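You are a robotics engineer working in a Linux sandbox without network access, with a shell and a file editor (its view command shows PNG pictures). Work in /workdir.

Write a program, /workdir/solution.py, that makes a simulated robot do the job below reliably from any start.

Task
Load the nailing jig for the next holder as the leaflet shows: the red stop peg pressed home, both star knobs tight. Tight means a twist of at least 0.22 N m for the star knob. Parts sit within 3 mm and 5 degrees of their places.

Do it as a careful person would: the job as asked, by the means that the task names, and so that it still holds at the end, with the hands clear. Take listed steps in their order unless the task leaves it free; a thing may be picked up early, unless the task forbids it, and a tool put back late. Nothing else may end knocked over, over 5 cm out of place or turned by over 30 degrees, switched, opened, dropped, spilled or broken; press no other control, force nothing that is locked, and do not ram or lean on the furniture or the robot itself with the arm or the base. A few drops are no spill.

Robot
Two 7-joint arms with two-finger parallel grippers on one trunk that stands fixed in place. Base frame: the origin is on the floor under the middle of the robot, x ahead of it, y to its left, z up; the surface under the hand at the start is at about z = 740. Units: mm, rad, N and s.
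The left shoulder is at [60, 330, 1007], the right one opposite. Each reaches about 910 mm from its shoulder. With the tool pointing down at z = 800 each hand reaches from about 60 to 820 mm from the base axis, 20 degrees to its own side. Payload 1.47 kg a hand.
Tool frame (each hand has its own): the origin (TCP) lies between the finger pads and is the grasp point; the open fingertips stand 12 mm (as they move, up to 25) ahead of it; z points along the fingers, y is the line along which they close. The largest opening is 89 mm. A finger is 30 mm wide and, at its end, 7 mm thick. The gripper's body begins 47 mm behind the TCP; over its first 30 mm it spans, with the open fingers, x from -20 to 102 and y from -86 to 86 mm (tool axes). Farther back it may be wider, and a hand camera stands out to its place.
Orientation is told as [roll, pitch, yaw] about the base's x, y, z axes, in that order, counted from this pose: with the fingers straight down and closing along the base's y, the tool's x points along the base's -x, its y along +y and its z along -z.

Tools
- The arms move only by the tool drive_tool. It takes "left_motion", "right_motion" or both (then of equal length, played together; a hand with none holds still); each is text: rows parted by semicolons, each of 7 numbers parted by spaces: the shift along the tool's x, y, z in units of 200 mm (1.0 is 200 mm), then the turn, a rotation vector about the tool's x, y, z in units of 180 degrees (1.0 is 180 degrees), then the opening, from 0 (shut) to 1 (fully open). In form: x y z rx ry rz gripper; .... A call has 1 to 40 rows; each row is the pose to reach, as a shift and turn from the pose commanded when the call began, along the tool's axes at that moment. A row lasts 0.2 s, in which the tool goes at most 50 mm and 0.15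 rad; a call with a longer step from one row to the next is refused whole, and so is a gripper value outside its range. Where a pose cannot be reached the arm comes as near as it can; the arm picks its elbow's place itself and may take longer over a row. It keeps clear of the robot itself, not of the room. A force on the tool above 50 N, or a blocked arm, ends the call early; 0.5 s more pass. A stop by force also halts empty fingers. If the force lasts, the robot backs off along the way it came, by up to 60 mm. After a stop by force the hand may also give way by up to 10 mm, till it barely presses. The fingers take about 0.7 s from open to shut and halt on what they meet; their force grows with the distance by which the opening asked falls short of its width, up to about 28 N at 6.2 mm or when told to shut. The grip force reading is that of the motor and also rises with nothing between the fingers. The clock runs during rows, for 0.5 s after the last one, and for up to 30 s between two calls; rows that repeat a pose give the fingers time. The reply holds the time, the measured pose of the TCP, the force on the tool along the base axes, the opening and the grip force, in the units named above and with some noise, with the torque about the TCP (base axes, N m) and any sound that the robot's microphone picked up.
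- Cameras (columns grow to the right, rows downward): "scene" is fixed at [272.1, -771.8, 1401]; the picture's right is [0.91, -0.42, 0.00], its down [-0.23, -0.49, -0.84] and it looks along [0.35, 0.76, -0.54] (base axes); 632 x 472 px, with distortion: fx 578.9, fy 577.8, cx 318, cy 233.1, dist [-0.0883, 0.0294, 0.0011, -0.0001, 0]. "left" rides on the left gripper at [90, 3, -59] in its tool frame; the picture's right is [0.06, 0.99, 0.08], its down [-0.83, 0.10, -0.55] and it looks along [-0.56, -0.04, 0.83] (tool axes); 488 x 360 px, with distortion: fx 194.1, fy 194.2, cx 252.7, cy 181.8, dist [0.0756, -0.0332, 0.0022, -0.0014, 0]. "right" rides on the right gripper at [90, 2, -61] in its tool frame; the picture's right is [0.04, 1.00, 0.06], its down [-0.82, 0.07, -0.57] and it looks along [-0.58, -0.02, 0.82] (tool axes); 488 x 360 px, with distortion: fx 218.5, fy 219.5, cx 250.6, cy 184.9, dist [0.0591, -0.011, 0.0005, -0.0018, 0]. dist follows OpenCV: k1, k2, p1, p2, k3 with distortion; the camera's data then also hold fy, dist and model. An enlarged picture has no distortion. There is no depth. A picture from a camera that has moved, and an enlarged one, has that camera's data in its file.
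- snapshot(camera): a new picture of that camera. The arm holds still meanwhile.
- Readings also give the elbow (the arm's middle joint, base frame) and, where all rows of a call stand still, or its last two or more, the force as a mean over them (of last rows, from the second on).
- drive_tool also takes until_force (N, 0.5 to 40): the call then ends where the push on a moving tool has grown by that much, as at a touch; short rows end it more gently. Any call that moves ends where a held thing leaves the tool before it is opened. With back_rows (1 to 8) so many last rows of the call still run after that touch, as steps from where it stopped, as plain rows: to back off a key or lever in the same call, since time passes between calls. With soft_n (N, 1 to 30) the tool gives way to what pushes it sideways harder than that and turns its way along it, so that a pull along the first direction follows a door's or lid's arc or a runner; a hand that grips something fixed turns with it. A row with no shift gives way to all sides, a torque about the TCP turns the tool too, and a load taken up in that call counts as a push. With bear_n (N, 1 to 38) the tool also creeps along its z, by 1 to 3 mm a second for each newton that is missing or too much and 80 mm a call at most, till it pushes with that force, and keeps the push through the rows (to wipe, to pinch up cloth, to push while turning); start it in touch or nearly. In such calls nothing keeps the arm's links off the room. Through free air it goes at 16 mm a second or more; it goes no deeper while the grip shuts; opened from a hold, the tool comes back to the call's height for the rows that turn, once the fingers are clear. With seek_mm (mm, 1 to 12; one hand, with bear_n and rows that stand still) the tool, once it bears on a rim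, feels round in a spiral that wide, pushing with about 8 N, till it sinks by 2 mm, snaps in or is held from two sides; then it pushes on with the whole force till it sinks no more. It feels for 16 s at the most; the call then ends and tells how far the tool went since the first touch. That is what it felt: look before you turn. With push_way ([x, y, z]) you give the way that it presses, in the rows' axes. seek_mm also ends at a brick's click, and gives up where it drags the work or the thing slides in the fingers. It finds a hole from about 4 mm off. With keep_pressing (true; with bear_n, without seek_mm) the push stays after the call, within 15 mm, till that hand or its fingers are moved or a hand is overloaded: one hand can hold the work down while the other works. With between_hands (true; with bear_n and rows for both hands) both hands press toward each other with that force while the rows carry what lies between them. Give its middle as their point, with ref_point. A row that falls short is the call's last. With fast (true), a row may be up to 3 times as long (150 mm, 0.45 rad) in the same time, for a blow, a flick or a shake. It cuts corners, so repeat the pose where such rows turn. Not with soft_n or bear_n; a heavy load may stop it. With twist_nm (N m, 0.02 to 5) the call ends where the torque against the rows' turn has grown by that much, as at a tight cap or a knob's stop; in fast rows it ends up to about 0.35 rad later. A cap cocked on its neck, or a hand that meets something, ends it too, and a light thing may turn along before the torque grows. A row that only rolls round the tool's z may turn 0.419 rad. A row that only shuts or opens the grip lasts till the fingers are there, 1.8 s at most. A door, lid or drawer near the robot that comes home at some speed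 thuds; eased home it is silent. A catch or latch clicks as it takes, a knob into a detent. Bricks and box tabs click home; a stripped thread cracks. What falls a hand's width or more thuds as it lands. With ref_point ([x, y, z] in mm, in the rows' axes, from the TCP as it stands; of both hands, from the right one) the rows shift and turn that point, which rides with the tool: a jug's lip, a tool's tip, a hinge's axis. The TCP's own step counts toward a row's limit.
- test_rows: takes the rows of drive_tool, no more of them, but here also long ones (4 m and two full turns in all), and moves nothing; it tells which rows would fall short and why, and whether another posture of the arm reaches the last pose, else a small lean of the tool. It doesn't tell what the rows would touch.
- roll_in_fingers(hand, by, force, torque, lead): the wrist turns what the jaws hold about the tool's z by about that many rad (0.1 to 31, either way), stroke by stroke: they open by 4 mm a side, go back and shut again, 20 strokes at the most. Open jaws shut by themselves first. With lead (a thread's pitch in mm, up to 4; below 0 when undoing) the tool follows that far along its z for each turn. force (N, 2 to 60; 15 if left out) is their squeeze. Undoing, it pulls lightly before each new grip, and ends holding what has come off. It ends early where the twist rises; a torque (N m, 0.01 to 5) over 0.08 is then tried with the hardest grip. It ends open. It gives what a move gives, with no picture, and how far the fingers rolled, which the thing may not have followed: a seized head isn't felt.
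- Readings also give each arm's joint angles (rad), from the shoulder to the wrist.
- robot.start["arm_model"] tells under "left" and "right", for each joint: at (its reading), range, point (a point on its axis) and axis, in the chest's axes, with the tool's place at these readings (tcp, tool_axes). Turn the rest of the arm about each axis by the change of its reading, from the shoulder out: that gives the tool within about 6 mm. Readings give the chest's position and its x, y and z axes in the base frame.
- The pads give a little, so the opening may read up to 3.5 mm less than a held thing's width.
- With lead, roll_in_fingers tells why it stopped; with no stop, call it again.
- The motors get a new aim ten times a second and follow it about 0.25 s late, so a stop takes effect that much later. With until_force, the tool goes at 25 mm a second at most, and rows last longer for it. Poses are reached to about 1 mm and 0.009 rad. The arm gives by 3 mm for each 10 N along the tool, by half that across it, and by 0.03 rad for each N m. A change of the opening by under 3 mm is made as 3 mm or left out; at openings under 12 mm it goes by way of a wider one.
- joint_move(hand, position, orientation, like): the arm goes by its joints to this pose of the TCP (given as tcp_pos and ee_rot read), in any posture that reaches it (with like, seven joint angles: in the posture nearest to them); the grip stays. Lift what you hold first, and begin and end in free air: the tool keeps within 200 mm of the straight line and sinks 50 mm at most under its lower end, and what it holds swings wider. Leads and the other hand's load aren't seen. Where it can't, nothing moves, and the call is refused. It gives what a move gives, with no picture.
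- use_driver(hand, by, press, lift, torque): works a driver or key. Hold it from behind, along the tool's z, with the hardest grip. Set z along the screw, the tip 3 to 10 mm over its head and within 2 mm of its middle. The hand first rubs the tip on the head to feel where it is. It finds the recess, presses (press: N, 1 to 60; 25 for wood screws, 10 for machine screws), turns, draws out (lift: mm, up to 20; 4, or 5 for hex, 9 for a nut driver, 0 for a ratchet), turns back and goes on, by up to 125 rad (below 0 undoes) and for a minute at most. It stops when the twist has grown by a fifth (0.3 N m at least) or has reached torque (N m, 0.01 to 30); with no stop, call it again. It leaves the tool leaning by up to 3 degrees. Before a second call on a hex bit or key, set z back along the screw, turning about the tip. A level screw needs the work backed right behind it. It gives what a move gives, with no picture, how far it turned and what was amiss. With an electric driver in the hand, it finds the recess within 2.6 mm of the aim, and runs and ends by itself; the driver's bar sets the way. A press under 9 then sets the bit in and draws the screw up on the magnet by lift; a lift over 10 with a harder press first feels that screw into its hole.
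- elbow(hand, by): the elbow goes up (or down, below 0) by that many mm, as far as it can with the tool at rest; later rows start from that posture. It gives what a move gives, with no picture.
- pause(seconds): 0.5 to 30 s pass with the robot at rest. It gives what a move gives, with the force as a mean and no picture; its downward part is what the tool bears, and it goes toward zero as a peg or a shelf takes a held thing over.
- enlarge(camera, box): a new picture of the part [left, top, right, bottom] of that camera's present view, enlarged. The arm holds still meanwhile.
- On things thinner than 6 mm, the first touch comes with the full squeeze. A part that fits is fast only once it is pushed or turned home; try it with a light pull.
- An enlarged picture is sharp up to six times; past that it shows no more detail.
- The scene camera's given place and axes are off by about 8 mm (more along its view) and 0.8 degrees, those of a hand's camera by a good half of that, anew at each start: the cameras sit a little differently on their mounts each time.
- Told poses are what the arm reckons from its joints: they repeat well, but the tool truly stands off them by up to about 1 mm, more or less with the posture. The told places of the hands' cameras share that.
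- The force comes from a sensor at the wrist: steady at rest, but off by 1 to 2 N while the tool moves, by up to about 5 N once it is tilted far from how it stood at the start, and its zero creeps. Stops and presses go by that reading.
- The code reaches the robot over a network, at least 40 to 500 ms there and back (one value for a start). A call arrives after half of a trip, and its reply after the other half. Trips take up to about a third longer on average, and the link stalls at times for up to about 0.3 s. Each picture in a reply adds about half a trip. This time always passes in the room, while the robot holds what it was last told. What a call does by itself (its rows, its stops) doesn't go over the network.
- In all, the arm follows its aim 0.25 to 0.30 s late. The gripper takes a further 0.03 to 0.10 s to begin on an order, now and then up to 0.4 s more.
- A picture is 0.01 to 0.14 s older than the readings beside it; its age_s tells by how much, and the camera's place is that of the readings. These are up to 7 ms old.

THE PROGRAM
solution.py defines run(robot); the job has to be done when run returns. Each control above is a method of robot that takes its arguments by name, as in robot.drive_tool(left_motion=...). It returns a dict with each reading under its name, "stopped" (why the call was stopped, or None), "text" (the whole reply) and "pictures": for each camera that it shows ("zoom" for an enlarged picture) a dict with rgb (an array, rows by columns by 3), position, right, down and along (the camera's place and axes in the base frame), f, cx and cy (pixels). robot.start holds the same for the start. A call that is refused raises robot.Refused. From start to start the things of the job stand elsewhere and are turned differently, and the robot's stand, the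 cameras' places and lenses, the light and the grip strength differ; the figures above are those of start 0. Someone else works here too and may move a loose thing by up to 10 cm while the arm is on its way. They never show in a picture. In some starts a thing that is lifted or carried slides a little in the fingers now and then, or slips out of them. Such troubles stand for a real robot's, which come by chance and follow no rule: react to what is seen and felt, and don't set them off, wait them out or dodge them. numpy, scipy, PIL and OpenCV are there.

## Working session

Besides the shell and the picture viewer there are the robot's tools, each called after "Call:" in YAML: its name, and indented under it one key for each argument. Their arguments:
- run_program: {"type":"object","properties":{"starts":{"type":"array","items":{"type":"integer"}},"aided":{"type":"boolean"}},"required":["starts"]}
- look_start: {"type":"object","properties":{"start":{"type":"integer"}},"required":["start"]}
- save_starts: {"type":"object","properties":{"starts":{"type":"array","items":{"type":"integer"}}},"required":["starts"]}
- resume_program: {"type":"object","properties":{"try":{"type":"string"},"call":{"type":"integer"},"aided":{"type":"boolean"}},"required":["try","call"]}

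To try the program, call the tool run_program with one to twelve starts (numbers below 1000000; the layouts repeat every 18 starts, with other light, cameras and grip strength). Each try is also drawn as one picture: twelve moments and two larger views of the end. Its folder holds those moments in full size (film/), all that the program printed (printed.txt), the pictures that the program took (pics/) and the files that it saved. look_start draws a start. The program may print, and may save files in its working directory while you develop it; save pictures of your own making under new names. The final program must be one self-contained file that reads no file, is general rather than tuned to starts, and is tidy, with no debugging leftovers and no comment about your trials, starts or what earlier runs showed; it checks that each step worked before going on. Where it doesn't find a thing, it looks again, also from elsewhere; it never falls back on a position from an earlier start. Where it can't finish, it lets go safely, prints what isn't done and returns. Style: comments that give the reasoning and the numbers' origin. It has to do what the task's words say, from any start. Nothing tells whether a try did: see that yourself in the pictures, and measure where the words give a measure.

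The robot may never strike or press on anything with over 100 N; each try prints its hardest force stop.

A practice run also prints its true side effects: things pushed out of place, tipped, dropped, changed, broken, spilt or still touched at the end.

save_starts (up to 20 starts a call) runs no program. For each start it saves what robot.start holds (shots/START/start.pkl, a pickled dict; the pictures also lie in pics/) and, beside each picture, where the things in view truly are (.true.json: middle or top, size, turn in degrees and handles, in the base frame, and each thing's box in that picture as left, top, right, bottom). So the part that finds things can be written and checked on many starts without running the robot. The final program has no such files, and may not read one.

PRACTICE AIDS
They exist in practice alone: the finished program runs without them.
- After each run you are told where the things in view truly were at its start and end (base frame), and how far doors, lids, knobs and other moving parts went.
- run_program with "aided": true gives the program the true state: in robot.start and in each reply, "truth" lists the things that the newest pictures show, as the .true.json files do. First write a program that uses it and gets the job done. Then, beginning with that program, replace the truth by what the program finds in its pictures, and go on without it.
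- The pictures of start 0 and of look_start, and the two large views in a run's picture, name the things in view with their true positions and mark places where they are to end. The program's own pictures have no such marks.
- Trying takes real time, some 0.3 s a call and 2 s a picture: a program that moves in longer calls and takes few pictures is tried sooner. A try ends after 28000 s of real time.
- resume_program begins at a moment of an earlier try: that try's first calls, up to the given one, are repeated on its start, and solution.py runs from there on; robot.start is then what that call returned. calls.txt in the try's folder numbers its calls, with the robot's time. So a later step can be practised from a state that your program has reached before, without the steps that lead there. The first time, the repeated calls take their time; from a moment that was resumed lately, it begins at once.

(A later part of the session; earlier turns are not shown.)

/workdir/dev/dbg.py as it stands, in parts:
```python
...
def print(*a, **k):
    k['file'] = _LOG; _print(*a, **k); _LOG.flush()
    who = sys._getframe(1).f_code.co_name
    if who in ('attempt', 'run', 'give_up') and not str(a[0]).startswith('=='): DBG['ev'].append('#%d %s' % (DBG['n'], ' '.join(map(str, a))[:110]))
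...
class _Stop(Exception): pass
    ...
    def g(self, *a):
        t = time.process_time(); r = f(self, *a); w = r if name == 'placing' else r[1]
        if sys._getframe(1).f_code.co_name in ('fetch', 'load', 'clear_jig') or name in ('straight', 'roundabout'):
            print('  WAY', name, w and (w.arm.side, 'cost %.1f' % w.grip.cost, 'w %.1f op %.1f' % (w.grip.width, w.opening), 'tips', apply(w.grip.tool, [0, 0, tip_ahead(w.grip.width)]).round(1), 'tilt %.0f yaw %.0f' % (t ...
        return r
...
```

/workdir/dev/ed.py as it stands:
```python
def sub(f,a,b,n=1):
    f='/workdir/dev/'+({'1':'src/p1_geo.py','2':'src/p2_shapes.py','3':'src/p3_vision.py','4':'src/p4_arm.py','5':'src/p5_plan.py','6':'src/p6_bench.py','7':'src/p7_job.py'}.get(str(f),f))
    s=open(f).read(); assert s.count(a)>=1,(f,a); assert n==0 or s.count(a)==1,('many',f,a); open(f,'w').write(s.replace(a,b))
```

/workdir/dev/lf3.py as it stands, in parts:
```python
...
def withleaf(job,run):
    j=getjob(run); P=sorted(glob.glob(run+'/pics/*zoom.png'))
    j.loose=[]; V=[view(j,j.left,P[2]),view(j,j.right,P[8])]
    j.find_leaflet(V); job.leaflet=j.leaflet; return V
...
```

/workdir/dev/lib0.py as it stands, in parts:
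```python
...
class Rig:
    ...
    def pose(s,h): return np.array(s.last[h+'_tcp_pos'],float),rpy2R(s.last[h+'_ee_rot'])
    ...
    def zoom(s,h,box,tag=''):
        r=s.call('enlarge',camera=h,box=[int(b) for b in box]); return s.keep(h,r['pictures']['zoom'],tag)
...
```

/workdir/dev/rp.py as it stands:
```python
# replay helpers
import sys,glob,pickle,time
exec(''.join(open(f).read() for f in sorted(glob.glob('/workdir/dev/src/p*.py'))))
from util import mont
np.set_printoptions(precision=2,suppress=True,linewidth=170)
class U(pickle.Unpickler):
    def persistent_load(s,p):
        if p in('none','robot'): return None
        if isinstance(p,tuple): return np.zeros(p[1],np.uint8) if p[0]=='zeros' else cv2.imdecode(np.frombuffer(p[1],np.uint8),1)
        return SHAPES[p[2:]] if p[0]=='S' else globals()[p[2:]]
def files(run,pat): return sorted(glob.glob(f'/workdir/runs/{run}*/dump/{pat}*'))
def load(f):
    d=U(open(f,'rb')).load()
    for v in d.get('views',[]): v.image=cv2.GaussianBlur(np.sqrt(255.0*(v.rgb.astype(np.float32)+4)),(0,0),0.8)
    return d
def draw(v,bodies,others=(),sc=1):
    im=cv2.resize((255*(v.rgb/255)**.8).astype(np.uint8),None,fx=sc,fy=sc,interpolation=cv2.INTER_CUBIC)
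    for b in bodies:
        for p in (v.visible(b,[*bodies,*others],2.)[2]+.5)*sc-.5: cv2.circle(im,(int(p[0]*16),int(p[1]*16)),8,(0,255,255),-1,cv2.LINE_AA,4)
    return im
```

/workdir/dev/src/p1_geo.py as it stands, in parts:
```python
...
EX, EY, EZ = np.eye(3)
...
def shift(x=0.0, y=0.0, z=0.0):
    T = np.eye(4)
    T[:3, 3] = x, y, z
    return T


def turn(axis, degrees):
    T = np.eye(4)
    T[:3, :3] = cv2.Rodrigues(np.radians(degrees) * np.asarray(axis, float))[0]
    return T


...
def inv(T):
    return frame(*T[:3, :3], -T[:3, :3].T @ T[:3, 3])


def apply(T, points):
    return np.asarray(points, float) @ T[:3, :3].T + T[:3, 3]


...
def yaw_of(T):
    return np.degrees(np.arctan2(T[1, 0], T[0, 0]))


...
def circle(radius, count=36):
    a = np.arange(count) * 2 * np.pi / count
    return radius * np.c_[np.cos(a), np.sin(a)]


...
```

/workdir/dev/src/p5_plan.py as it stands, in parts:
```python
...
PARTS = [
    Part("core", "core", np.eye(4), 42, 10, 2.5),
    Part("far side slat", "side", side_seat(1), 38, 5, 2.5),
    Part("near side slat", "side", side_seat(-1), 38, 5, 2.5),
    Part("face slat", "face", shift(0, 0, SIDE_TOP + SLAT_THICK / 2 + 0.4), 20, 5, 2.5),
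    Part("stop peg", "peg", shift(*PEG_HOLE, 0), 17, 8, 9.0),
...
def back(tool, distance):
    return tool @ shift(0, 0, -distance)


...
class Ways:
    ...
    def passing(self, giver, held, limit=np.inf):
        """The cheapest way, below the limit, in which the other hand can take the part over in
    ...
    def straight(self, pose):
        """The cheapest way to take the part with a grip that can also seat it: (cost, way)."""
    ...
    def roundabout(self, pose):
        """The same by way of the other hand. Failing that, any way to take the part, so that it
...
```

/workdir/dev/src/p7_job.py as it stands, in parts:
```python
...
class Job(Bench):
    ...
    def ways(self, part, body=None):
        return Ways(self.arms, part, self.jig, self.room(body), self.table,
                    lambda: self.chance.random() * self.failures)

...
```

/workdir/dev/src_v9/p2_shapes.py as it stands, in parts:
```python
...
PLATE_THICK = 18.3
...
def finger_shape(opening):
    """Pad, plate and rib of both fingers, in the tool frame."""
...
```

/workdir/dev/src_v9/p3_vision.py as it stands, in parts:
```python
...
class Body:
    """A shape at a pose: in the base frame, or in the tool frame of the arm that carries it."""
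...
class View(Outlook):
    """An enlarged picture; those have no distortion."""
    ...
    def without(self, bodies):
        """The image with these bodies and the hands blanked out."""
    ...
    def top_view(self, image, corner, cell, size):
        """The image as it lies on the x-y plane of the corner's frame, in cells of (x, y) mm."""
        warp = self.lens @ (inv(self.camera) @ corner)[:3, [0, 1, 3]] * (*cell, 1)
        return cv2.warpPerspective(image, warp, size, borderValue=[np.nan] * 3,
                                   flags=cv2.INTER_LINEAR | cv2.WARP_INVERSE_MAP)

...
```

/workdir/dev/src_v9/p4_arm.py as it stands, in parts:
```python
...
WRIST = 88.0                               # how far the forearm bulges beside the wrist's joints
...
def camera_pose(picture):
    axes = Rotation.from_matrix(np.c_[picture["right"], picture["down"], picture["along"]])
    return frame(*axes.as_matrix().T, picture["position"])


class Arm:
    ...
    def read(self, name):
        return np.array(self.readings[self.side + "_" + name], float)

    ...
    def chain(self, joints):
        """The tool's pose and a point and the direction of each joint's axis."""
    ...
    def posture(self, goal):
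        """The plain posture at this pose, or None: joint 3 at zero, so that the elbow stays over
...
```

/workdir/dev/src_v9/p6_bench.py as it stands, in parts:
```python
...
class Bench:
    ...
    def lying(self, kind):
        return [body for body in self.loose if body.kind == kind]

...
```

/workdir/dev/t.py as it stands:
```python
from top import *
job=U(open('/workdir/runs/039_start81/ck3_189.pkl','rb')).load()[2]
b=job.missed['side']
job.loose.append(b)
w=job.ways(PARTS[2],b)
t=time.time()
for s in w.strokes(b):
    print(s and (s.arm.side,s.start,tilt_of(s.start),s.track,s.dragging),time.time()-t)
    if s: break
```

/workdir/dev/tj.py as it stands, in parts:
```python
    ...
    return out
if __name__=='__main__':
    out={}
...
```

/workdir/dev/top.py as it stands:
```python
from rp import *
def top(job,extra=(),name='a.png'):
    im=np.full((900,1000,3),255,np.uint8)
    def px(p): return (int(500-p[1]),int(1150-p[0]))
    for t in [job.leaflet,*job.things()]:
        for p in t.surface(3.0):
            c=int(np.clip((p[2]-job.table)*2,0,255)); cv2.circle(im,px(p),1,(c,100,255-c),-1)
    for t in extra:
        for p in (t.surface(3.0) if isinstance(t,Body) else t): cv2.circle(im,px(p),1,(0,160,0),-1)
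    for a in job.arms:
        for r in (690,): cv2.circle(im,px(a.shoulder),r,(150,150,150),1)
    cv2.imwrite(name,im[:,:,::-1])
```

```bash
cd /workdir/dev && cat src/p3_vision.py; sed -n 110,205p src/p1_geo.py
```

```text
# --------------------------------------------------------------------------
# Seeing. Colours change from start to start, so things are known by their edges alone.
# --------------------------------------------------------------------------
class Body:
    """A shape at a pose: in the base frame, or in the tool frame of the arm that carries it."""

    def __init__(self, shape, pose, scale=1.0, arm=None):
        self.shape, self.pose, self.scale, self.arm = shape, pose, scale, arm
        self.play = spread(2.5, 2)         # how far off the pose may be when it is next looked at
        self.kind = KINDS.get(shape)
        self.racked = False
        self.stray = False                 # it has fallen or was left lying askew

    def surface(self, spacing):
        return apply(self.pose, self.shape.surface(spacing) * self.scale)

    def matrix(self, view):
        """From the shape's own coordinates to those of the view's camera."""
        if self.arm is view.arm:
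            T = inv(view.arm.mount @ view.arm.fix) @ self.pose
        else:
            T = inv(view.camera) @ (view.tools[self.arm] @ self.pose if self.arm else self.pose)
        return T @ np.diag([self.scale] * 3 + [1.0])


class Outlook:
    """What a hand's camera has before it, with the hands as they stand now."""

    def __init__(self, arm, arms):
        self.arm, self.told = arm, arm.tool @ arm.mount
        self.tools = {other: other.tool for other in arms}
        self.slack = np.eye(4)             # how far the arm truly stood off its told pose
        self.play = spread(0.5, 0.08)      # and how far it may have
        self.f, self.centre = arm.lens["f"], np.array([arm.lens["cx"], arm.lens["cy"]])
        self.size = np.array(arm.lens["rgb"].shape[1::-1])
        self.fingers = Body(finger_shape(arm.opening), np.eye(4), arm=arm)
        self.screens = [Body(hand_shape(other.opening), np.eye(4), arm=other) for other in arms]
        self.screens += [Body(shape, np.eye(4), arm=other) for other in arms if other is not arm
                         for shape in (finger_shape(other.opening), other.camera)]

    @property
    def camera(self):
        return self.told @ self.slack @ self.arm.fix

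    def project(self, q):
        return self.centre + self.f * q[..., :2] / np.maximum(q[..., 2:], 1.0)

    def visible(self, body, others, spacing):
        """The body's edge points that show: in its own frame, the camera's, and the picture's."""
        samples, T = body.shape.samples(spacing), body.matrix(self)
        q = apply(T, samples["point"])
        at = self.project(q)
        along = samples["along"] @ T[:3, :3].T
        along = along[:, :2] - q[:, :2] / np.maximum(q[:, 2:], 1.0) * along[:, 2:]
        shown = np.flatnonzero(
            faces_us(samples, q @ T[:3, :3]) & (q[:, 2] > 20) & (np.linalg.norm(along, axis=1) > 0.25)
            & np.all((at > 4) & (at < self.size - 5), axis=1))
        cover = dict.fromkeys([body, self.fingers, *others, *self.screens])
        faces = np.concatenate([apply(b.matrix(self), b.shape.triangles()) for b in cover])
        shown = shown[~hidden(q[shown], faces)]
        return samples["point"][shown], q[shown], at[shown], unit(along[shown])


class View(Outlook):
    """An enlarged picture; those have no distortion."""

    def __init__(self, arm, arms, picture):
        super().__init__(arm, arms)
        self.told = camera_pose(picture)
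        self.f, self.centre = picture["f"], np.array([picture["cx"], picture["cy"]])
        self.lens = np.array([[self.f, 0, self.centre[0]], [0, self.f, self.centre[1]], [0, 0, 1]])
        self.stand = (arm, *np.round(arm.aim[:3, 3]))    # views from one stand share its slack
        self.rgb = np.asarray(picture["rgb"])
        self.size = np.array(self.rgb.shape[1::-1])
        # The square root evens out contrast and grain between bright and dark parts.
        self.image = cv2.GaussianBlur(np.sqrt(255.0 * (self.rgb.astype(np.float32) + 4)), (0, 0), 0.8)
        self.grain = float(np.median(np.linalg.norm(self.image[2:] - self.image[:-2], axis=2))) / 2

    def without(self, bodies):
        """The image with these bodies and the hands blanked out."""
        mask = np.zeros(self.image.shape[:2], np.uint8)
        for body in (*bodies, self.fingers, *self.screens):
            faces = apply(body.matrix(self), body.shape.triangles())
            for face in self.project(faces[faces[..., 2].min(1) > 10]):
                cv2.fillConvexPoly(mask, np.round(face).astype(np.int32), 1)
        return np.where(mask[..., None], np.float32(np.nan), self.image)

    def top_view(self, image, corner, cell, size):
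        """The image as it lies on the x-y plane of the corner's frame, in cells of (x, y) mm."""
        warp = self.lens @ (inv(self.camera) @ corner)[:3, [0, 1, 3]] * (*cell, 1)
        return cv2.warpPerspective(image, warp, size, borderValue=[np.nan] * 3,
                                   flags=cv2.INTER_LINEAR | cv2.WARP_INVERSE_MAP)

    def edges_near(self, at, along, reach):
        """Colour steps across each edge point, within reach px: their offsets and strengths 0..1."""
        normal = np.c_[-along[:, 1], along[:, 0]]
        offsets = np.arange(-reach - 2.0, reach + 2.5)
        profile = 0.0
        for aside in (-2, 0, 2):
            grid = ((at + aside * along)[:, None] + offsets[:, None] * normal[:, None]).astype(np.float32)
            profile += cv2.remap(self.image, grid, None, cv2.INTER_CUBIC, borderMode=cv2.BORDER_REPLICATE)
        slope = np.linalg.norm(profile[:, 2:] - profile[:, :-2], axis=2) / 6
        before, peak, after = slope[:, :-2], slope[:, 1:-1], slope[:, 2:]
        strength = np.clip((peak - 1.2 * self.grain) / (4 * self.grain + 4), 0, 1)
        strength *= (peak > before) & (peak >= after)
        place = offsets[2:-2] + 0.5 * (before - after) / np.minimum(before - 2 * peak + after, -1e-6)
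        return normal, place, strength


def faces_us(samples, rays):
    """An edge shows if one of its faces does; on a rounded surface, if just one does."""
    front = np.einsum("nkj,nj->nk", samples["normals"], rays) < 0
    return np.where(samples["smooth"], front[:, 0] != front[:, 1], front.any(1))


def hidden(points, faces):
    """Which points (camera frame) lie more than 0.8 mm behind one of the triangles."""
    normal = np.cross(faces[:, 1] - faces[:, 0], faces[:, 2] - faces[:, 0])
    faces = faces[(normal * faces[:, 0]).sum(1) < -1e-3]
    if not len(faces) or not len(points):
        return np.zeros(len(points), bool)
    solve = np.linalg.inv(faces.transpose(0, 2, 1)).astype(np.float32)
    a, b, c = (points.astype(np.float32) @ solve[:, i].T for i in range(3))
    behind = a + b + c > 1 + 0.8 / np.linalg.norm(points, axis=1, keepdims=True)
    return ((a >= 0) & (b >= 0) & (c >= 0) & behind).any(1)


def gliding(body, normal, mm, degrees):
    """The spread of a body that may slide on a plane and turn on it: on the table, between pads."""
    across = np.abs(normal @ body.pose[:3, :3]) > 0.7
    return spread(np.where(across, 0.7, mm), np.where(across, degrees, 0.6))


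def fit(views, free, others=(), reaches=(3, 2, 1.2, 0.8), calibrate=False, spacing=1.5):
    """Move the free bodies {body: spread} until their edges lie on those of the pictures.

    Others only hide them. Reaches tell, round by round, how many mm away an edge is looked for.
    The first view's told pose counts as true. With calibrate, the first body's scale and the
    cameras' places on the hands are fitted too, helped by the fingers, whose place is known.
    """
    bodies, arms = list(free), list(dict.fromkeys(view.arm for view in views))
    stands = {}
    for view in views:
        stands.setdefault(view.stand, []).append(view)
    stands = list(stands.values())
    # The camera's mount is told to 5 mm (more along its view) and 0.5 degrees.
    prior = np.concatenate([free[body] for body in bodies]
                           + [stand[0].play * (1.0 if k else 1e-4) for k, stand in enumerate(stands)]
                           + [part * (1.0 if calibrate else 1e-5)
                              for part in [spread([5, 5, 10], 0.5)] * len(arms) + [np.array([0.05])]])
    mounts = 6 * (len(bodies) + len(stands))
    total = np.zeros(len(prior))
    for reach in reaches:
        rows, places, strengths = [], [], []
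        for k, stand in enumerate(stands):
            for view in stand:
                for i, body in enumerate(bodies + [view.fingers] * calibrate):
                    own, q, at, along = view.visible(body, [*bodies, *others], spacing)
                    if len(q) < 4:
                        continue
                    mm = np.median(q[:, 2]) / view.f
                    normal, place, strength = view.edges_near(at, along, int(max(3, reach / mm + 1)))
                    # How far an edge moves across itself, in mm, when its point moves.
                    pull = np.c_[normal, -(normal * q[:, :2]).sum(1) / q[:, 2]] * view.f * mm / q[:, 2:]
                    by_camera = -np.c_[pull, np.cross(q, pull)]
                    J = np.zeros((len(q), len(prior)))
                    J[:, mounts + 6 * arms.index(view.arm):][:, :6] = by_camera
                    if body.arm is not view.arm:
                        J[:, 6 * (len(bodies) + k):][:, :6] = by_camera
                    if i < len(bodies):
                        pull = pull @ body.matrix(view)[:3, :3]
                        J[:, 6 * i:][:, :6] = np.c_[pull / body.scale, np.cross(own, pull)]
                        J[:, -1] = (pull * own).sum(1) * (i == 0)
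                    best = np.argsort(-strength * np.exp(-0.5 * (place * mm / reach) ** 2), axis=1)[:, :3]
                    rows.append(J)
                    places.append(np.take_along_axis(place, best, 1) * mm)
                    strengths.append(np.take_along_axis(strength, best, 1))
        if not rows:
            return
        J, places, strengths = (np.concatenate(v) for v in (rows, places, strengths))
        step, every = np.zeros(len(prior)), np.arange(len(J))
        for width in np.geomspace(reach / 2, reach / 5, 6):
            # Each point takes its likeliest edge; far ones count less as the width shrinks.
            misses = places - (J @ step)[:, None]
            weights = strengths / (1 + (misses / width) ** 2) ** 2
            pick = weights.argmax(1)
            weight = weights[every, pick] * spacing / (15 * width ** 2)   # 15 mm of edge err alike
            step += np.linalg.solve((J.T * weight) @ J + np.diag(prior ** -2.0),
                                    J.T @ (weight * misses[every, pick]) - (total + step) / prior ** 2)
        total += step
        for i, body in enumerate(bodies):
            body.pose = body.pose @ step_of(step[6 * i:])
        for k, stand in enumerate(stands):
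            for view in stand:
                view.slack = view.slack @ step_of(step[6 * (len(bodies) + k):])
        if calibrate:
            bodies[0].scale *= 1 + step[-1]
            for k, arm in enumerate(arms):
                arm.fix = arm.fix @ step_of(step[mounts + 6 * k:])


def support(views, body, others=(), crosswise=False):
    """How well the pictures bear a body out, 0..1: the edge strength found on its edges, less
    what is found beside them, as on any grained surface. With crosswise, only edges count that
    run across most of the others. A short piece of edge proves little, so some mm more count as
    not found."""
    spacing = 1.5
    found, count = 0.0, (60 if crosswise else 20) / spacing
    for view in views:
        _, q, at, along = view.visible(body, others, spacing)
        if len(q):
            near = np.maximum(0.35 * view.f / q[:, 2:], 0.8)
            _, place, strength = view.edges_near(at, along, int(4 * near.max() + 1))
            strength = np.minimum(2 * strength, 1.0)     # a faint edge in the right place counts in full
            on = (strength * (np.abs(place) < near)).max(1)
            beside = (strength * (np.abs(np.abs(place) - 3.5 * near) < near / 2)).max(1)
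            counts = ~(crosswise & (np.abs(along @ np.linalg.eigh(along.T @ along)[1][:, 1]) > 0.9))
            found, count = found + counts @ (on - 0.5 * beside), count + counts.sum()
    return found / count


def edge_field(image):
    """Per pixel a complex number: twice the direction of the colour step, its strength 0..1."""
    gx, gy = (np.nan_to_num(cv2.Sobel(image, -1, *d) / 8) for d in ((1, 0), (0, 1)))
    double = ((gx * gx - gy * gy).sum(2) + 2j * (gx * gy).sum(2)).astype(np.complex64)
    size = np.sqrt(np.abs(double))
    return double / (size * (size + 3.0) + 1e-6)


def agreement(field, heading):
    """Strength times cos^8 of the angle to an edge of this heading (rad), less its mean."""
    size = np.abs(field) + 1e-6
    cosine = (field * np.exp(-2j * np.asarray(heading)).astype(np.complex64)).real / size
    return size * ((0.5 - 0.5 * cosine) ** 4 - 0.27)


def grid(ranges, cell):
    """All shifts along x, y, z within +- ranges, about cell mm apart."""
    axes = [np.linspace(-r, r, 2 * int(round(r / c)) + 1) for r, c in zip(ranges, np.ones(3) * cell)]
    poses = np.tile(np.eye(4), (np.prod([len(a) for a in axes]), 1, 1))
    poses[:, :3, 3] = np.stack(np.meshgrid(*axes), -1).reshape(-1, 3)
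    return poses


def scan(views, body, moves, others=(), cell=1.5, count=3):
    """The best few of many poses body.pose @ move, by the edges that they meet."""
    scores = np.zeros(len(moves))
    for view in views:
        own, q, _, along = view.visible(body, others, 2.0)
        if len(q) < 4:
            continue
        thin = slice(None, None, len(q) // 150 + 1)
        shrink = min(1.0, np.median(q[:, 2]) / view.f / (0.7 * cell))
        field = edge_field(cv2.resize(view.image, None, fx=shrink, fy=shrink, interpolation=cv2.INTER_AREA))
        T = body.matrix(view) @ np.diag([1 / body.scale] * 3 + [1.0]) @ moves
        q = (own[thin] * body.scale) @ T[:, :3, :3].transpose(0, 2, 1) + T[:, None, :3, 3]
        at = np.floor((view.project(q) + 0.5) * shrink).astype(int)
        inside = np.all((at >= 0) & (at < field.shape[::-1]), axis=2)
        met = field[at[..., 1] * inside, at[..., 0] * inside] * inside
        scores += agreement(met, np.arctan2(along[thin, 1], along[thin, 0])).sum(1) * thin.step
    corners = body.shape.corners() @ moves[:, :3, :3].transpose(0, 2, 1) + moves[:, None, :3, 3]
    found = []
    for _ in range(count):
        best = scores.argmax()
        found.append(body.pose @ moves[best])
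        scores[np.abs(corners - corners[best]).max((1, 2)) < 1.7 * cell] = -np.inf
    return found


def choose(views, body, poses, uncertain, others=(), reaches=(3, 2, 1.2, 0.8)):
    """Fit the body from each of these poses and keep the one borne out best; gives its support.
    The first is the likeliest: another has to be clearly better."""
    results = []
    for pose, move in product(poses, [np.eye(4)] + body.shape.rivals):
        body.pose = pose @ scaled(move, body.scale)
        for view in views:
            view.slack = np.eye(4)
        fit(views, {body: uncertain}, others, reaches)
        results.append((support(views, body, others), body.pose, [view.slack for view in views]))
    best, body.pose, slacks = max(results, key=lambda result: result[0] + 0.03 * (result is results[0]))
    for view, slack in zip(views, slacks):
        view.slack = slack
    return best


def search(view, body, yaws, low, high, count, known=()):
    """The best count places for a body that lies as it does, anywhere between two corners (x, y).

    The edges that it shows from above are slid over top views of the picture, one top view for
    each height, and score where they meet edges of the same direction.
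    """
    cell, bins = 2.0, 12
    rest = body.pose @ np.diag([body.scale] * 3 + [1.0])
    rest[:2, 3] = 0.0
    samples = body.shape.samples(2.0)
    points, along = apply(rest, samples["point"]), unit(samples["along"] @ rest[:3, :3].T)
    eye = np.array([0.0, 0.0, rest[2, 3] + 400.0])
    shown = np.flatnonzero(faces_us(samples, (points - eye) @ rest[:3, :3]) & (np.abs(along[:, 2]) < 0.3))
    shown = shown[~hidden(points[shown] - eye, apply(rest, body.shape.triangles()) - eye)]
    shown = shown[::len(shown) // 200 + 1]
    points, along = points[shown], along[shown]
    rim = int(np.linalg.norm(points[:, :2], axis=1).max() / cell) + 2
    nx, ny = ((np.asarray(high) - low) / cell).astype(int) + 1
    spots = np.array([points[:, :2] @ turn(EZ, yaw)[:2, :2].T for yaw in yaws]) / cell
    spots = np.round(spots).astype(int) + rim
    headings = np.degrees(np.arctan2(along[:, 1], along[:, 0])) + np.asarray(yaws)[:, None]
    headings = np.round(headings * bins / 180).astype(int) % bins
    heights = np.round(points[:, 2] / 3)
    image = view.without(known)
    # Short edges count as much as long ones, or any long straight line would score well.
    lengthwise = np.abs(along[:, 0]) > np.abs(along[:, 1])
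    weights = np.where(lengthwise, 0.5 / max(lengthwise.sum(), 1), 0.5 / max((~lengthwise).sum(), 1))
    scores = np.zeros((len(yaws), ny, nx), np.float32)
    for height in np.unique(heights):
        layer = np.flatnonzero(heights == height)
        corner = shift(*np.asarray(low) - rim * cell, points[layer, 2].mean())
        field = edge_field(view.top_view(image, corner, (cell, cell), (nx + 2 * rim, ny + 2 * rim)))
        answers = [agreement(field, np.pi * k / bins) for k in range(bins)]
        for score, spot, heading in zip(scores, spots[:, layer], headings[:, layer]):
            for (x, y), k, weight in zip(spot, heading, weights[layer]):
                cv2.scaleAdd(answers[k][y:y + ny, x:x + nx], weight, score, score)
    found = []
    for _ in range(count):
        k, y, x = np.unravel_index(scores.argmax(), scores.shape)
        pose = turn(EZ, yaws[k]) @ body.pose
        pose[:2, 3] = np.asarray(low) + cell * np.array([x, y])
        found.append((scores[k, y, x], pose))
        alike = np.abs(wrap(np.asarray(yaws) - yaws[k])) < 40
        scores[alike, max(y - 5, 0):y + 6, max(x - 5, 0):x + 6] = -np.inf
    return found


def relief(views, heights):
    """Points in space on the first view's edges. The other views, taken from beside it, are laid
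    over it by way of one level plane after another: at a point's own height they all agree."""
    def window(image):
        return cv2.GaussianBlur(cv2.transform(image * image, np.ones((1, 3))), (9, 9), 1.8)[rows, columns]
    first, eye = views[0], views[0].camera[:3, 3]
    rays = first.camera[:3, :3] @ np.linalg.inv(first.lens)
    rows, columns = np.nonzero(cv2.Canny(cv2.convertScaleAbs(first.image), 8 * first.grain + 4,
                                         12 * first.grain + 10, L2gradient=True))
    own, *details = [view.without([]) - cv2.GaussianBlur(view.image, (0, 0), 3) for view in views]
    misfit = np.zeros((len(heights), len(rows)))
    for (layer, height), (view, detail) in product(zip(misfit, heights), zip(views[1:], details)):
        plane = np.outer(eye - view.camera[:3, 3], EZ) + (height - eye[2]) * np.eye(3)
        laid = cv2.warpPerspective(detail, view.lens @ view.camera[:3, :3].T @ plane @ rays, own.shape[1::-1],
                                   flags=cv2.INTER_LINEAR | cv2.WARP_INVERSE_MAP, borderValue=[np.nan] * 3)
        # 0 for equal patches, 1 for unrelated ones; capped, as one view may have the point hidden.
        layer += np.fmin(window(own - laid) / (window(own) + window(laid)), 0.5) / len(details)
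    least, height = misfit.min(0), heights[misfit.argmin(0)]
    rival = np.where(np.abs(heights[:, None] - height) > 8, misfit, 1.0).min(0)
    rays = np.c_[columns, rows, np.ones(len(rows))] @ rays.T
    points = eye + rays * ((height - eye[2]) / rays[:, 2])[:, None]
    return points[(least < 0.2) & (rival > least + 0.08)]


def clumps(points, radius, count):
    """The fullest few balls of this radius; points with hardly a neighbour are noise."""
    def crowd(radius):
        return cKDTree(points).query_ball_point(points, radius, return_length=True)
    points = points[crowd(5) > 5]
    for _ in range(count):
        if len(points) < 25:
            return
        inside = np.linalg.norm(points - points[crowd(0.7 * radius).argmax()], axis=1) < 1.6 * radius
        if inside.sum() >= 25:
            yield points[inside]
        points = points[~inside]


def matches(points, body, floor, count):
    """The best few poses above the floor that lay the body's surface through these points: from
    many turns of it, each point is drawn again and again to the nearest spot of the surface."""
    surface = body.shape.surface(1.5) * body.scale
    tree, points = cKDTree(surface), points[::len(points) // 120 + 1]
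    turns = Rotation.random(200, 0).as_matrix()
    origins = points.mean(0) - turns @ surface.mean(0)
    # The points were seen from above: they tell where its top is, not its middle.
    origins[:, 2] = np.percentile(points[:, 2], 97) - (turns[:, 2] @ surface[::11].T).max(1)
    for width in np.geomspace(15, 1.5, 50):
        distances, nearest = tree.query((points - origins[:, None]) @ turns, eps=0.2)
        weights = 1 / (1 + (distances / width) ** 2) ** 2
        shares = (weights / weights.sum(1, keepdims=True))[..., None]
        seen, own = (shares * points).sum(1), (shares * surface[nearest]).sum(1)
        U, _, V = np.linalg.svd((shares * (points - seen[:, None])).transpose(0, 2, 1) @ surface[nearest])
        U[..., 2] *= np.linalg.det(U @ V)[:, None]
        turns = U @ V
        origins = seen - np.einsum("nij,nj->ni", turns, own)
    found = []
    for k in np.argsort(-weights.sum(1)):
        pose = frame(*turns[k].T, origins[k])
        spots = apply(pose, surface[::23])
        if (len(found) < count and spots[:, 2].min() > floor - 5
                and all(tree.query(apply(inv(other), spots))[0].max() > 4 for other in found)):
            found.append(pose)
    return found
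        after = np.roll(rings, -1, axis=1)
        sides = unit(np.cross(after[1:] - rings[:-1], rings[1:] - after[:-1]))
        ends = unit(np.cross(rings, after).sum(1))
        normals = np.concatenate([[np.tile(-ends[0], (count, 1))], sides,
                                  [np.tile(ends[-1], (count, 1))]])
        for k in range(len(rings)):
            self.edges += list(np.stack([rings[k], after[k], normals[k], normals[k + 1]], 1))
            self.smooth += [k in round_rings] * count
        for k in range(len(rings) - 1):
            self.edges += list(np.stack([rings[k], rings[k + 1], sides[k],
                                         np.roll(sides[k], 1, axis=0)], 1))
            self.smooth += [smooth is True or i in smooth for i in range(count)]
        # A third of a round thing's facets is enough to tell what it hides.
        rings = rings[:, ::3] if smooth is True else rings
        after = np.roll(rings, -1, axis=1)
        for k in range(len(rings) - 1):
            self.faces += list(np.stack([rings[k], after[k], after[k + 1]], 1))
            self.faces += list(np.stack([rings[k], after[k + 1], rings[k + 1]], 1))
        if caps:
            for a, b in ((after[0], rings[0]), (rings[-1], after[-1])):
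                self.faces += list(np.stack([np.tile(a.mean(0), (len(a), 1)), a, b], 1))
        return self

    def prism(self, outline, low, high, place=np.eye(4), **style):
        return self.loft([level(outline, low), level(outline, high)], place, **style)

    def lathe(self, profile, place=np.eye(4), **style):
        """A turned solid from (radius, height) pairs."""
        return self.loft([level(circle(r), z) for r, z in profile], place, smooth=True, **style)

    def mark(self, outline, place):
        """An outline on a flat face: the mouth of a hole, the head of a screw."""
        ring = apply(place, level(outline, 0.0))
        normal = np.tile(place[:3, 2], (len(ring), 1))
        self.edges += list(np.stack([ring, np.roll(ring, -1, axis=0), normal, normal], 1))
        self.smooth += [False] * len(ring)
        return self

    def samples(self, spacing):
        """Points along the edges, evenly spaced, each with its edge's direction and faces."""
        if spacing not in self.cache:
            edges = np.array(self.edges)
            span = edges[:, 1] - edges[:, 0]
            length = np.linalg.norm(span, axis=1)
            ends = np.cumsum(length)
            at = np.arange(spacing / 2, ends[-1], spacing)
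            index = np.searchsorted(ends, at)
            share = 1 - (ends[index] - at) / length[index]
            self.cache[spacing] = dict(
                point=edges[index, 0] + share[:, None] * span[index], along=unit(span[index]),
                normals=edges[index, 2:], smooth=np.array(self.smooth)[index])
        return self.cache[spacing]

    def surface(self, spacing):
        """Points about spacing apart, all over the faces and along the edges."""
        if ("surface", spacing) not in self.cache:
            origin, a, b = self.triangles().transpose(1, 0, 2)
            a, b = a - origin, b - origin
            areas = np.cumsum(np.linalg.norm(np.cross(a, b), axis=1)) / (2 * spacing ** 2)
            count = np.arange(int(areas[-1]))
            face = np.searchsorted(areas, count + 0.5)
            u, v = np.outer([0.754878, 0.569840], count) % 1     # the R2 sequence spreads evenly
            u, v = np.where(u + v > 1, [1 - u, 1 - v], [u, v])[..., None]
            edges = self.samples(spacing)
            self.cache["surface", spacing] = np.r_[origin[face] + u * a[face] + v * b[face],
                                                   edges["point"][~edges["smooth"]]]
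        return self.cache["surface", spacing]

    def corners(self):
        """Those of the box around the shape."""
        ends = np.array(self.edges)[:, 0]
        return np.stack(np.meshgrid(*np.c_[ends.min(0), ends.max(0)]), -1).reshape(-1, 3)

    def triangles(self):
        if "faces" not in self.cache:
            self.cache["faces"] = np.array(self.faces)
        return self.cache["faces"]


def level(outline, z):
    return np.c_[np.asarray(outline, float), np.full(len(outline), z)]


def circle(radius, count=36):
    a = np.arange(count) * 2 * np.pi / count
    return radius * np.c_[np.cos(a), np.sin(a)]


def oblong(x, y):
    return np.array([(-x, -y), (x, -y), (x, y), (-x, y)], float)


def mirrored(half):
    """The outline whose half at y < 0 is given, in the order of rising x."""
    half = np.asarray(half, float)
    return np.r_[half, half[::-1] * (1, -1)]
```

```bash
cd /workdir/dev && cat ../runs/039_start81/pics/000_scene.json | head -30; ls ../runs/039_start81/pics | sed -n 10,24p; cat > t2.py <<'E'
from rp import *
import json
ims=[]
for r in sorted(glob.glob('/workdir/runs/039_start*')):
    job=U(open(glob.glob(r+'/ck1_*')[0],'rb')).load()[2]
    row=[]
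    zs=sorted(glob.glob(r+'/pics/*zoom.png'))
    for f in (r+'/pics/000_scene.png',zs[2]):
        c=json.load(open(f[:-3]+'json')); im=cv2.imread(f)
        X,Y=np.meshgrid(np.arange(1000,350,-2.),np.arange(600,250,-2.),indexing='ij')
        P=np.c_[X.ravel(),Y.ravel(),np.full(X.size,job.table)]
        q=(P-c['position'])@np.c_[c['right'],c['down'],c['along']]
        K=np.array([[c['f'],0,c['cx']],[0,c.get('fy',c['f']),c['cy']],[0,0,1]])
        uv=cv2.projectPoints(q,np.zeros(3),np.zeros(3),K,np.array(c.get('dist',[0]*5),float))[0].reshape(*X.shape,2).astype(np.float32)
        t=cv2.remap(im,uv,None,cv2.INTER_LINEAR)
        t=(255*(t/255)**.7).astype(np.uint8)
        for s in np.arange(-300,300,30):
            p=apply(job.left.wall,[0,s,0]); cv2.circle(t,(int((600-p[1])/2),int((1000-p[0])/2)),1,(0,0,255),-1)
        cv2.putText(t,'%s %.1f'%(r[-2:],yaw_of(job.jig.pose)),(2,12),0,.45,(0,255,255))
        row.append(t)
    ims.append(np.concatenate(row,1))
cv2.imwrite('a.png',np.concatenate([np.concatenate(ims[i:i+4],1) for i in (0,4,8)]))
E
python t2.py
```

```text
{"position": [340.3, -782.5, 1387.6], "right": [0.9716, -0.2367, 0.0], "down": [-0.1353, -0.5553, -0.8206], "along": [0.1943, 0.7973, -0.5715], "f": 543.9, "cx": 311.3, "cy": 242.4, "fy": 542.1, "dist": [-0.0845, 0.0065, 0.0, 0.0008, 0], "model": "radial", "age_s": 0.098}002_right.png
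006_zoom.json
006_zoom.png
007_zoom.json
007_zoom.png
008_zoom.json
008_zoom.png
011_zoom.json
011_zoom.png
013_zoom.json
013_zoom.png
016_zoom.json
016_zoom.png
020_zoom.json
020_zoom.png
```

View /workdir/dev/a.png

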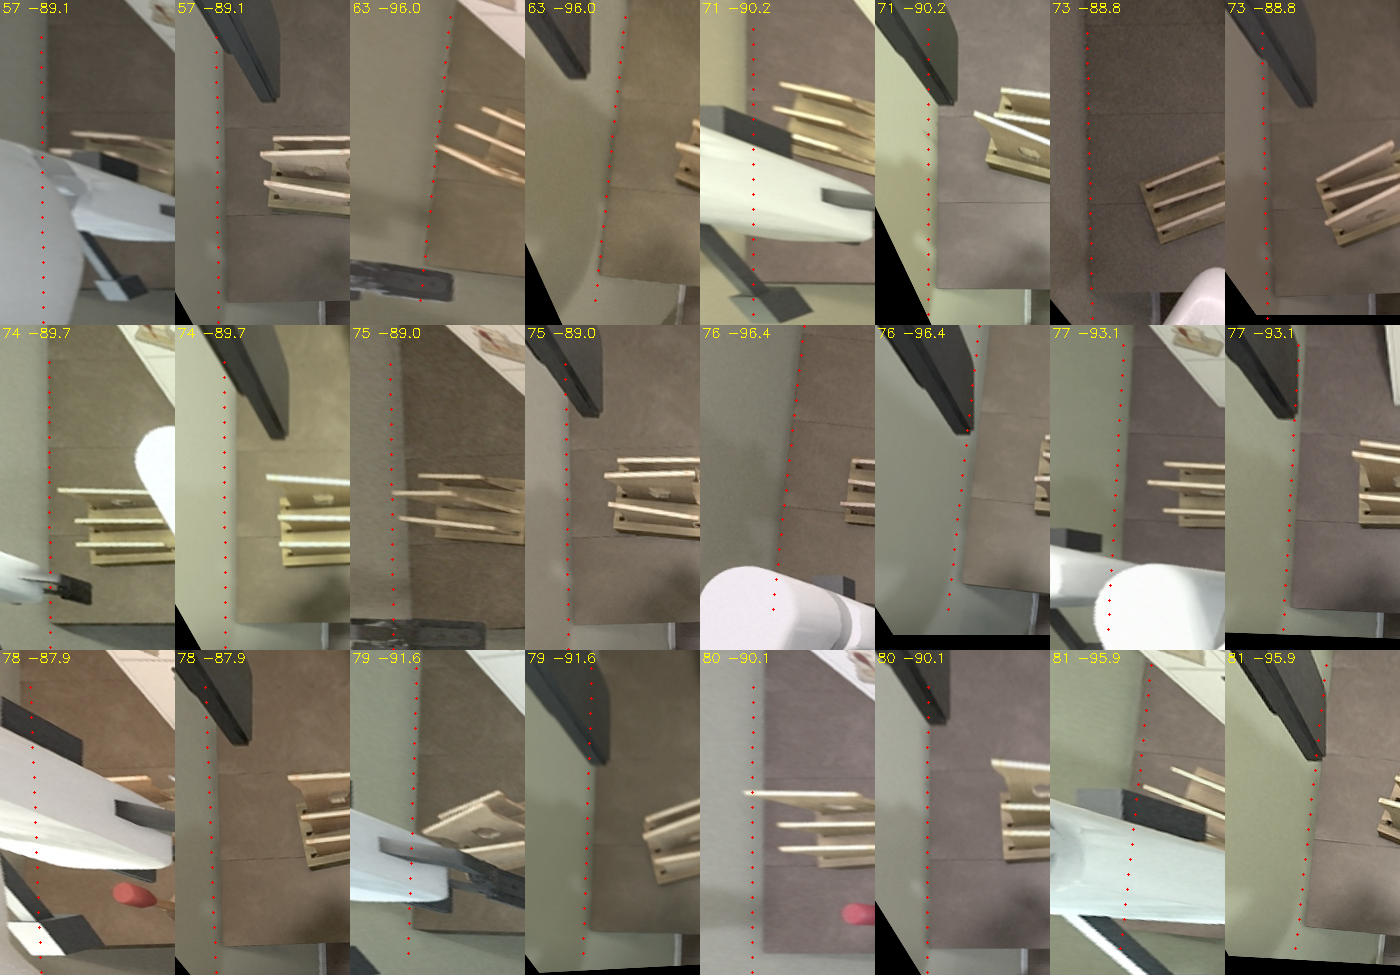

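```bash
cd /workdir/dev && cat > t2.py <<'E'
from rp import *
for n in (266,282,285):
    job=U(open(f'/workdir/runs/040_start81/ck3_{n}.pkl','rb')).load()[2]
    a=job.left; q=a.read('joint angles'); T,p,ax=a.chain(q)
    print(q,a.posture(a.tool),apply(inv(a.wall),p)[:,2],a.read('elbow'))
    print(p)
print(a.model['range'])
E
python t2.py; grep -h "leant" ../runs/021_start13/log.txt ../runs/025_start1/log.txt | cut -c1-260 | head
```

```text
[ 0.02  1.19 -0.01  0.34  0.01  1.59 -1.55] [ 0.02  1.12  0.    0.47 -0.01  1.54 -1.55] [163.97 163.97 139.99 137.59 107.17 107.17  99.62] [ 352.1  325.  1065.9]
[[  59.9   330.1  1006.9 ]
 [  59.9   330.1  1006.9 ]
 [ 332.06  324.95 1115.28]
 [ 351.45  325.3  1066.48]
 [ 690.61  319.44 1157.33]
 [ 690.61  319.44 1157.33]
 [ 768.02  318.76 1061.4 ]]
[ 0.02  1.16 -0.02  0.38  0.01  1.6  -1.62] [ 0.02  1.11  0.    0.46 -0.01  1.56 -1.61] [163.97 163.97 140.88 138.21 108.15 108.15 100.52] [ 348.9  325.  1077.1]
[[  59.9   330.1  1006.9 ]
 [  59.9   330.1  1006.9 ]
 [ 327.85  324.5  1125.28]
 [ 349.04  324.93 1077.23]
 [ 688.01  318.72 1168.76]
 [ 688.01  318.72 1168.76]
 [ 765.14  318.16 1072.6 ]]
[ 0.02  1.13 -0.02  0.45  0.01  1.56 -1.59] [ 0.02  1.12  0.    0.46 -0.    1.56 -1.59] [163.97 163.97 141.15 138.37 107.55 107.55  99.93] [ 346.8  325.  1084.9]
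[[  59.9   330.1  1006.9 ]
 [  59.9   330.1  1006.9 ]
 [ 324.68  324.56 1132.21]
 [ 347.12  324.97 1084.73]
 [ 690.09  319.11 1159.88]
 [ 690.09  319.11 1159.88]
 [ 766.45  318.62 1063.11]]
[[-3.05433, 3.05433], [-2.02458, 2.05949], [-3.05433, 3.05433], [-0.05236, 3.15905], [-3.05433, 3.05433], [-1.65806, 3.10669], [-3.05433, 3.05433]]
   #215 t454 l drive<go<hand_over<load [ 539.8  141.3 1008.1] yaw -90.4 tilt 76.9 F [ 1.3  1.6 -0.1] M [-0.09  0.08 -0.19] op 22.0 gf 0.0  the left forearm leant on something, up to 10 N
   #216 t457 l swing<travel<park<visit [ 449.8  249.8 1069.2] yaw -45.1 tilt 28.1 F [ 0.6  0.  -0.2] M [-0.02  0.08 -0.03] op 22.0 gf 0.0  the left forearm leant on something, up to 11 N
   #244 t461 l swing<travel<visit<shove [627.3 440.1 903.5] yaw 59.0 tilt 0.3 F [-0.5  0.5 -0.7] M [-0.07 -0.09 -0.02] op 0.0 gf 0.1  the left forearm leant on something, up to 12 N | stops so far: 1, the hardest at 76 N | stopped (left hand): the force on the
   #245 t463 l recover<attempt<_dattempt<run [627.1 440.2 903.4] yaw 59.0 tilt 0.3 F [-0.3  0.4 -0.4] M [-0.06 -0.06 -0.01] op 0.0 gf 0.1 {'seconds': 1.5} the left forearm leant on something, up to 6 N | stops so far: 1, the hardest at 76 N
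   #246 t464 l drive<go<recover<attempt [627.5 440.4 907.6] yaw 59.0 tilt 0.2 F [-0.5  0.  -0.3] M [ 0.01 -0.08 -0.02] op 0.0 gf 0.1 {'until_force': 10} the left forearm leant on something, up to 15 N | stops so far: 2, the hardest at 76 N | stopped in row 2 (
   #260 t483 l swing<travel<visit<shove [625.8 440.6 901.6] yaw 60.3 tilt 0.2 F [-0.8  0.1 -0.3] M [-0.02 -0.13 -0.01] op 0.0 gf 0.0  the left forearm leant on something, up to 15 N | stops so far: 2, the hardest at 76 N
   #261 t484 l drive<open_to<shove<fetch [625.4 440.7 901.4] yaw 60.2 tilt 0.3 F [-0.7  0.3 -0.6] M [-0.04 -0.13 -0.02] op 0.0 gf 0.1  the left forearm leant on something, up to 15 N | stops so far: 2, the hardest at 76 N
   #262 t485 l drive<go<shove<fetch [626.3 440.8 897.4] yaw 60.1 tilt 0.3 F [-0.6  0.2 -0.4] M [-0.02 -0.11 -0.03] op 0.0 gf 0.2 {'until_force': 4} the left forearm leant on something, up to 24 N | stops so far: 3, the hardest at 76 N | stopped in row 2 (left 
   #263 t486 l drive<go<shove<fetch [623.8 440.6 898.7] yaw 60.3 tilt 0.1 F [-0.8  0.5 -0.4] M [-0.06 -0.13 -0.03] op 0.0 gf 0.1  the left forearm leant on something, up to 35 N | stops so far: 4, the hardest at 76 N | stopped in row 3 (left hand): the arm was
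   #264 t489 l recover<attempt<_dattempt<run [624.5 440.6 899.8] yaw 60.2 tilt 0.1 F [-0.7  0.2 -0.6] M [-0.02 -0.13 -0.02] op 0.0 gf 0.1 {'seconds': 1.5} the left forearm leant on something, up to 6 N | stops so far: 4, the hardest at 76 N
```

```bash
cd /workdir/dev && cat > t2.py <<'E'
from rp import *
import json
def edge(r):
    job=U(open(glob.glob(r+'/ck1_*')[0],'rb')).load()[2]
    f=sorted(glob.glob(r+'/pics/*zoom.png'))[2]
    c=json.load(open(f[:-3]+'json')); c['rgb']=cv2.imread(f)[:,:,::-1]
    a=job.left
    v=View(a,job.arms,c); v.tools[a]=v.told@inv(a.mount)
    v.fingers=Body(finger_shape(88.8),np.eye(4),arm=a); v.screens=v.screens[:1]
    im=v.without([]); found=[]
    for yaw in np.arange(-4,4.1,.25):
        corner=job.jig.pose@shift(-490,0,-PLATE_THICK*job.scale)@turn(EZ,yaw)@shift(-70,-220)
        t=v.top_view(im,corner,(1,4),(140,110))
        st=np.linalg.norm(np.nanmean(np.clip(t[:,4:]-t[:,:-4],-15,15),0),axis=1)
        k=np.nanargmax(st); s2=st.copy(); s2[max(0,k-8):k+9]=0
        found.append((st[k],yaw,560-k-2,np.nanmax(s2)))
    return job,max(found)
if __name__=='__main__':
  for r in sorted(glob.glob('/workdir/runs/03[79]_start*'),key=lambda r:int(r.split('start')[1])%18)+['/workdir/runs/021_start13','/workdir/runs/025_start1']:
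    try: job,f=edge(r)
    except Exception as e: print(r,e); continue
    print(r[-11:],int(r.split('start')[1])%18,np.array(f),job.jig.pose[:2,3],'%.3f'%job.scale)
E
python t2.py 2>&1 | grep -v -i "warn\|st=np"
```

```text
037_start72 0 [ 21.06  -0.25 479.    10.68] [652.16  -5.15] 1.001
039_start73 1 [  9.04  -1.5  482.     5.84] [671.52  30.33] 0.955
039_start74 2 [ 17.71   0.   479.    10.67] [656.79  10.55] 0.978
039_start75 3 [ 13.61  -0.25 482.     8.85] [656.78  26.12] 0.958
039_start57 3 [ 14.16   0.25 481.    10.08] [657.04  25.3 ] 0.955
039_start76 4 [  7.11   1.25 491.     3.2 ] [675.38 -67.15] 0.986
039_start77 5 [ 15.25  -0.25 480.     7.74] [663.62 -22.4 ] 0.954
039_start78 6 [  8.54  -1.75 483.     5.37] [672.76  38.9 ] 0.938
037_start61 7 [  9.54  -2.   485.     7.33] [677.25 -14.55] 0.923
039_start79 7 [ 15.42  -0.25 480.     8.16] [678.31 -15.51] 0.928
039_start80 8 [ 14.06  -1.25 482.     8.73] [652.36   4.78] 0.937
037_start62 8 [ 10.1    0.5  491.     3.96] [652.72   6.4 ] 0.938
037_start63 9 [ 11.5   -0.25 480.     3.98] [645.45 -59.69] 1.014
039_start63 9 [ 11.35   0.75 488.     3.49] [646.74 -60.34] 1.018
039_start81 9 [  9.94   1.   491.     7.96] [647.81 -60.69] 1.018
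037_start64 10 [ 18.14  -0.25 479.     9.58] [653.04  31.53] 0.940
037_start65 11 [ 22.94  -0.25 475.     8.89] [658.27 -15.18] 0.921
037_start66 12 [ 12.79   2.   489.     5.85] [650.73 -41.18] 0.944
037_start67 13 [ 17.51  -0.25 484.     8.84] [664.12 -70.02] 1.024
037_start68 14 [ 16.04  -0.25 479.    10.41] [674.68  54.15] 0.949
037_start69 15 [ 13.09  -0.25 484.     9.21] [672.8  -31.17] 0.927
037_start70 16 [ 20.09  -0.25 481.     9.61] [685.87   7.75] 0.934
037_start71 17 [ 16.55  -0.25 479.    11.08] [672.3    1.28] 0.990
039_start71 17 [ 16.5   -0.5  479.    11.22] [672.15   2.21] 0.992
021_start13 13 [ 10.98  -0.5  479.     7.98] [662.03 -69.58] 1.015
/workdir/runs/025_start1 list index out of range
```

```bash
cd /workdir/dev && cat > t3.py <<'E'
from rp import *
import rp
seen=set()
for r in sorted(glob.glob('/workdir/runs/03[79]_start*'),key=lambda r:int(r.split('start')[1])%18):
    k=int(r.split('start')[1])%18
    if k in seen: continue
    seen.add(k); out=[]
    for step,part in ((2,1),(3,2),(4,3),(5,4)):
        job=U(open(sorted(glob.glob(r+f'/ck{step}_*'))[0],'rb')).load()[2]
        for b in job.lying(PARTS[part].kind):
            c,w=job.ways(PARTS[part],b).straight(b.pose)
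            if w is None: out.append(None); continue
            a=w.arm; q=a.posture(w.pose@w.grip.tool)
            out.append(round(apply(inv(a.wall),a.chain(q)[1][4])[2]))
    print(k,out)
E
python t3.py
```

```text
0 [204, 207, 226, None, 434]
1 [201, 175, 201, None, 298]
2 [219, 220, 220, None, 342]
3 [195, 178, 165, None, 392]
4 [None, None, 205, None, 408]
5 [218, 215, 250, None, 438]
6 [287, 284, 284, None, 281]
7 [187, 242, 178, None, 504]
8 [262, 262, 262, None, 328]
9 [199, 294, 262, None, 480]
10 [234, 224, 224, None, 487]
11 [187, 233, 207, None, 526]
12 [197, 188, 227, None, 464]
13 [None, None, 153, None, 436]
14 [199, 186, 179, None, 356]
15 [None, None, 227, None, 435]
16 [175, None, 255, None, 300]
17 [228, 239, 228, None, 390]
```

```bash
cd /workdir/dev && python - <<'E'
from ed import sub
sub(4,'WRIST = 88.0                               # how far the forearm bulges beside the wrist\'s joints','WRIST = 120.0                              # the forearm bulges 110 mm beside the wrist\'s first joint')
sub(4,'clear = apply(inv(self.wall), points[4:])[:, 2].min() > WRIST','clear = apply(inv(self.wall), points[4])[2] > WRIST')
sub(6,'> self.table - 4)','> self.table - 6)')
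sub(5,'UPRIGHT_REACH = 690.0                      # from the shoulder, for a hand that points down, with some to spare\n','')
E
cat > t3.py <<'E'
from rp import *
seen=set()
for r in sorted(glob.glob('/workdir/runs/03[79]_start*'),key=lambda r:int(r.split('start')[1])%18):
    k=int(r.split('start')[1])%18
    if k in seen: continue
    seen.add(k); out=[]
    for step,part in ((2,1),(3,2),(4,3)):
        job=U(open(sorted(glob.glob(r+f'/ck{step}_*'))[0],'rb')).load()[2]
        for b in job.lying(PARTS[part].kind):
            W=job.ways(PARTS[part],b); c,w=W.straight(b.pose); s='s'
            if w is None: c,w=W.roundabout(b.pose); s='r'
            if w is None: out.append(None); continue
            a=w.arm; q=a.posture(w.pose@w.grip.tool)
            s+='%d'%(apply(inv(a.wall),a.chain(q)[1][4])[2])
            if s[0]=='r' and c<1e9:
                p=W.passing(a,w.grip)[1]; g=w.grip if a is job.left else p.grip
                s+='/%d'%(apply(inv(a.wall),job.left.chain(job.left.posture(back(p.pose@g.tool,110)))[1][4])[2])
            out.append(s+' c%.1f'%c)
    print(k,out)
E
python t3.py; python t.py
```

```text
0 ['s204 c2.5', 's207 c3.8', 's226 c1.9', 'r146/265 c7.5']
1 ['s201 c3.1', 's175 c3.0', 's201 c2.0', 'r257/245 c6.7']
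2 ['s219 c2.3', 's219 c2.9', 's219 c1.9', 'r147/272 c6.7']
3 ['s194 c3.7', 's178 c3.2', 's165 c2.1', 'r237/243 c6.7']
4 ['r146/245 c9.8', 'r283/244 c15.2', 's205 c3.8', 'r282/225 c6.6']
5 ['s217 c4.1', 's215 c4.2', 's250 c2.5', 'r183/210 c6.5']
6 ['s287 c2.3', 's283 c2.9', 's283 c2.0', 'r214/251 c7.0']
7 ['s186 c5.8', 's242 c6.7', 's177 c2.5', 'r248/212 c6.5']
8 ['s261 c2.3', 's261 c2.9', 's261 c1.9', 'r194/217 c6.6']
9 ['s199 c5.3', 's294 c5.9', 's261 c3.1', 'r273/224 c8.3']
10 ['s233 c2.0', 's224 c2.7', 's224 c1.7', 'r153/243 c6.6']
11 ['s187 c4.1', 's232 c4.4', 's207 c2.6', 'r242/214 c6.5']
12 ['s197 c3.4', 's187 c2.8', 's227 c1.6', 'r175/197 c6.1']
13 ['r150/241 c13.0', 'r153 cinf', 's153 c3.0', 'r249/169 c8.7']
14 ['s198 c3.7', 's185 c3.0', 's179 c2.1', 'r247/247 c7.5']
15 ['r390/278 c12.5', 'r194 cinf', 's226 c3.0', 'r151/192 c6.6']
16 ['s175 c5.2', 'r426/306 c14.4', 's255 c3.1', 'r214/224 c8.4']
17 ['s227 c4.6', 's239 c4.6', 's227 c3.5', 'r158/265 c7.6']
('left', array([[ -0.48,   0.85,   0.2 , 729.97],
       [  0.86,   0.5 ,  -0.06, 111.35],
       [ -0.15,   0.14,  -0.98, 777.01],
       [  0.  ,   0.  ,   0.  ,   1.  ]]), np.float64(12.000000000000018), array([[  0.  ,   0.  ,   0.  ],
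       [  6.01,  13.74,   0.  ],
       [ 12.02,  27.49,   0.  ],
       [ 18.03,  41.23,   0.  ],
       [ 24.05,  54.97,   0.  ],
       [ 30.06,  68.71,   0.  ],
       [ 36.07,  82.46,   0.  ],
       [ 42.08,  96.2 ,   0.  ],
       [ 48.09, 109.94,   0.  ],
       [ 54.1 , 123.68,   0.  ],
       [ 60.11, 137.43,   0.  ],
       [ 52.38, 157.18,   0.  ],
       [ 38.64, 163.19,   0.  ]]), True) 11.277383089065552
```

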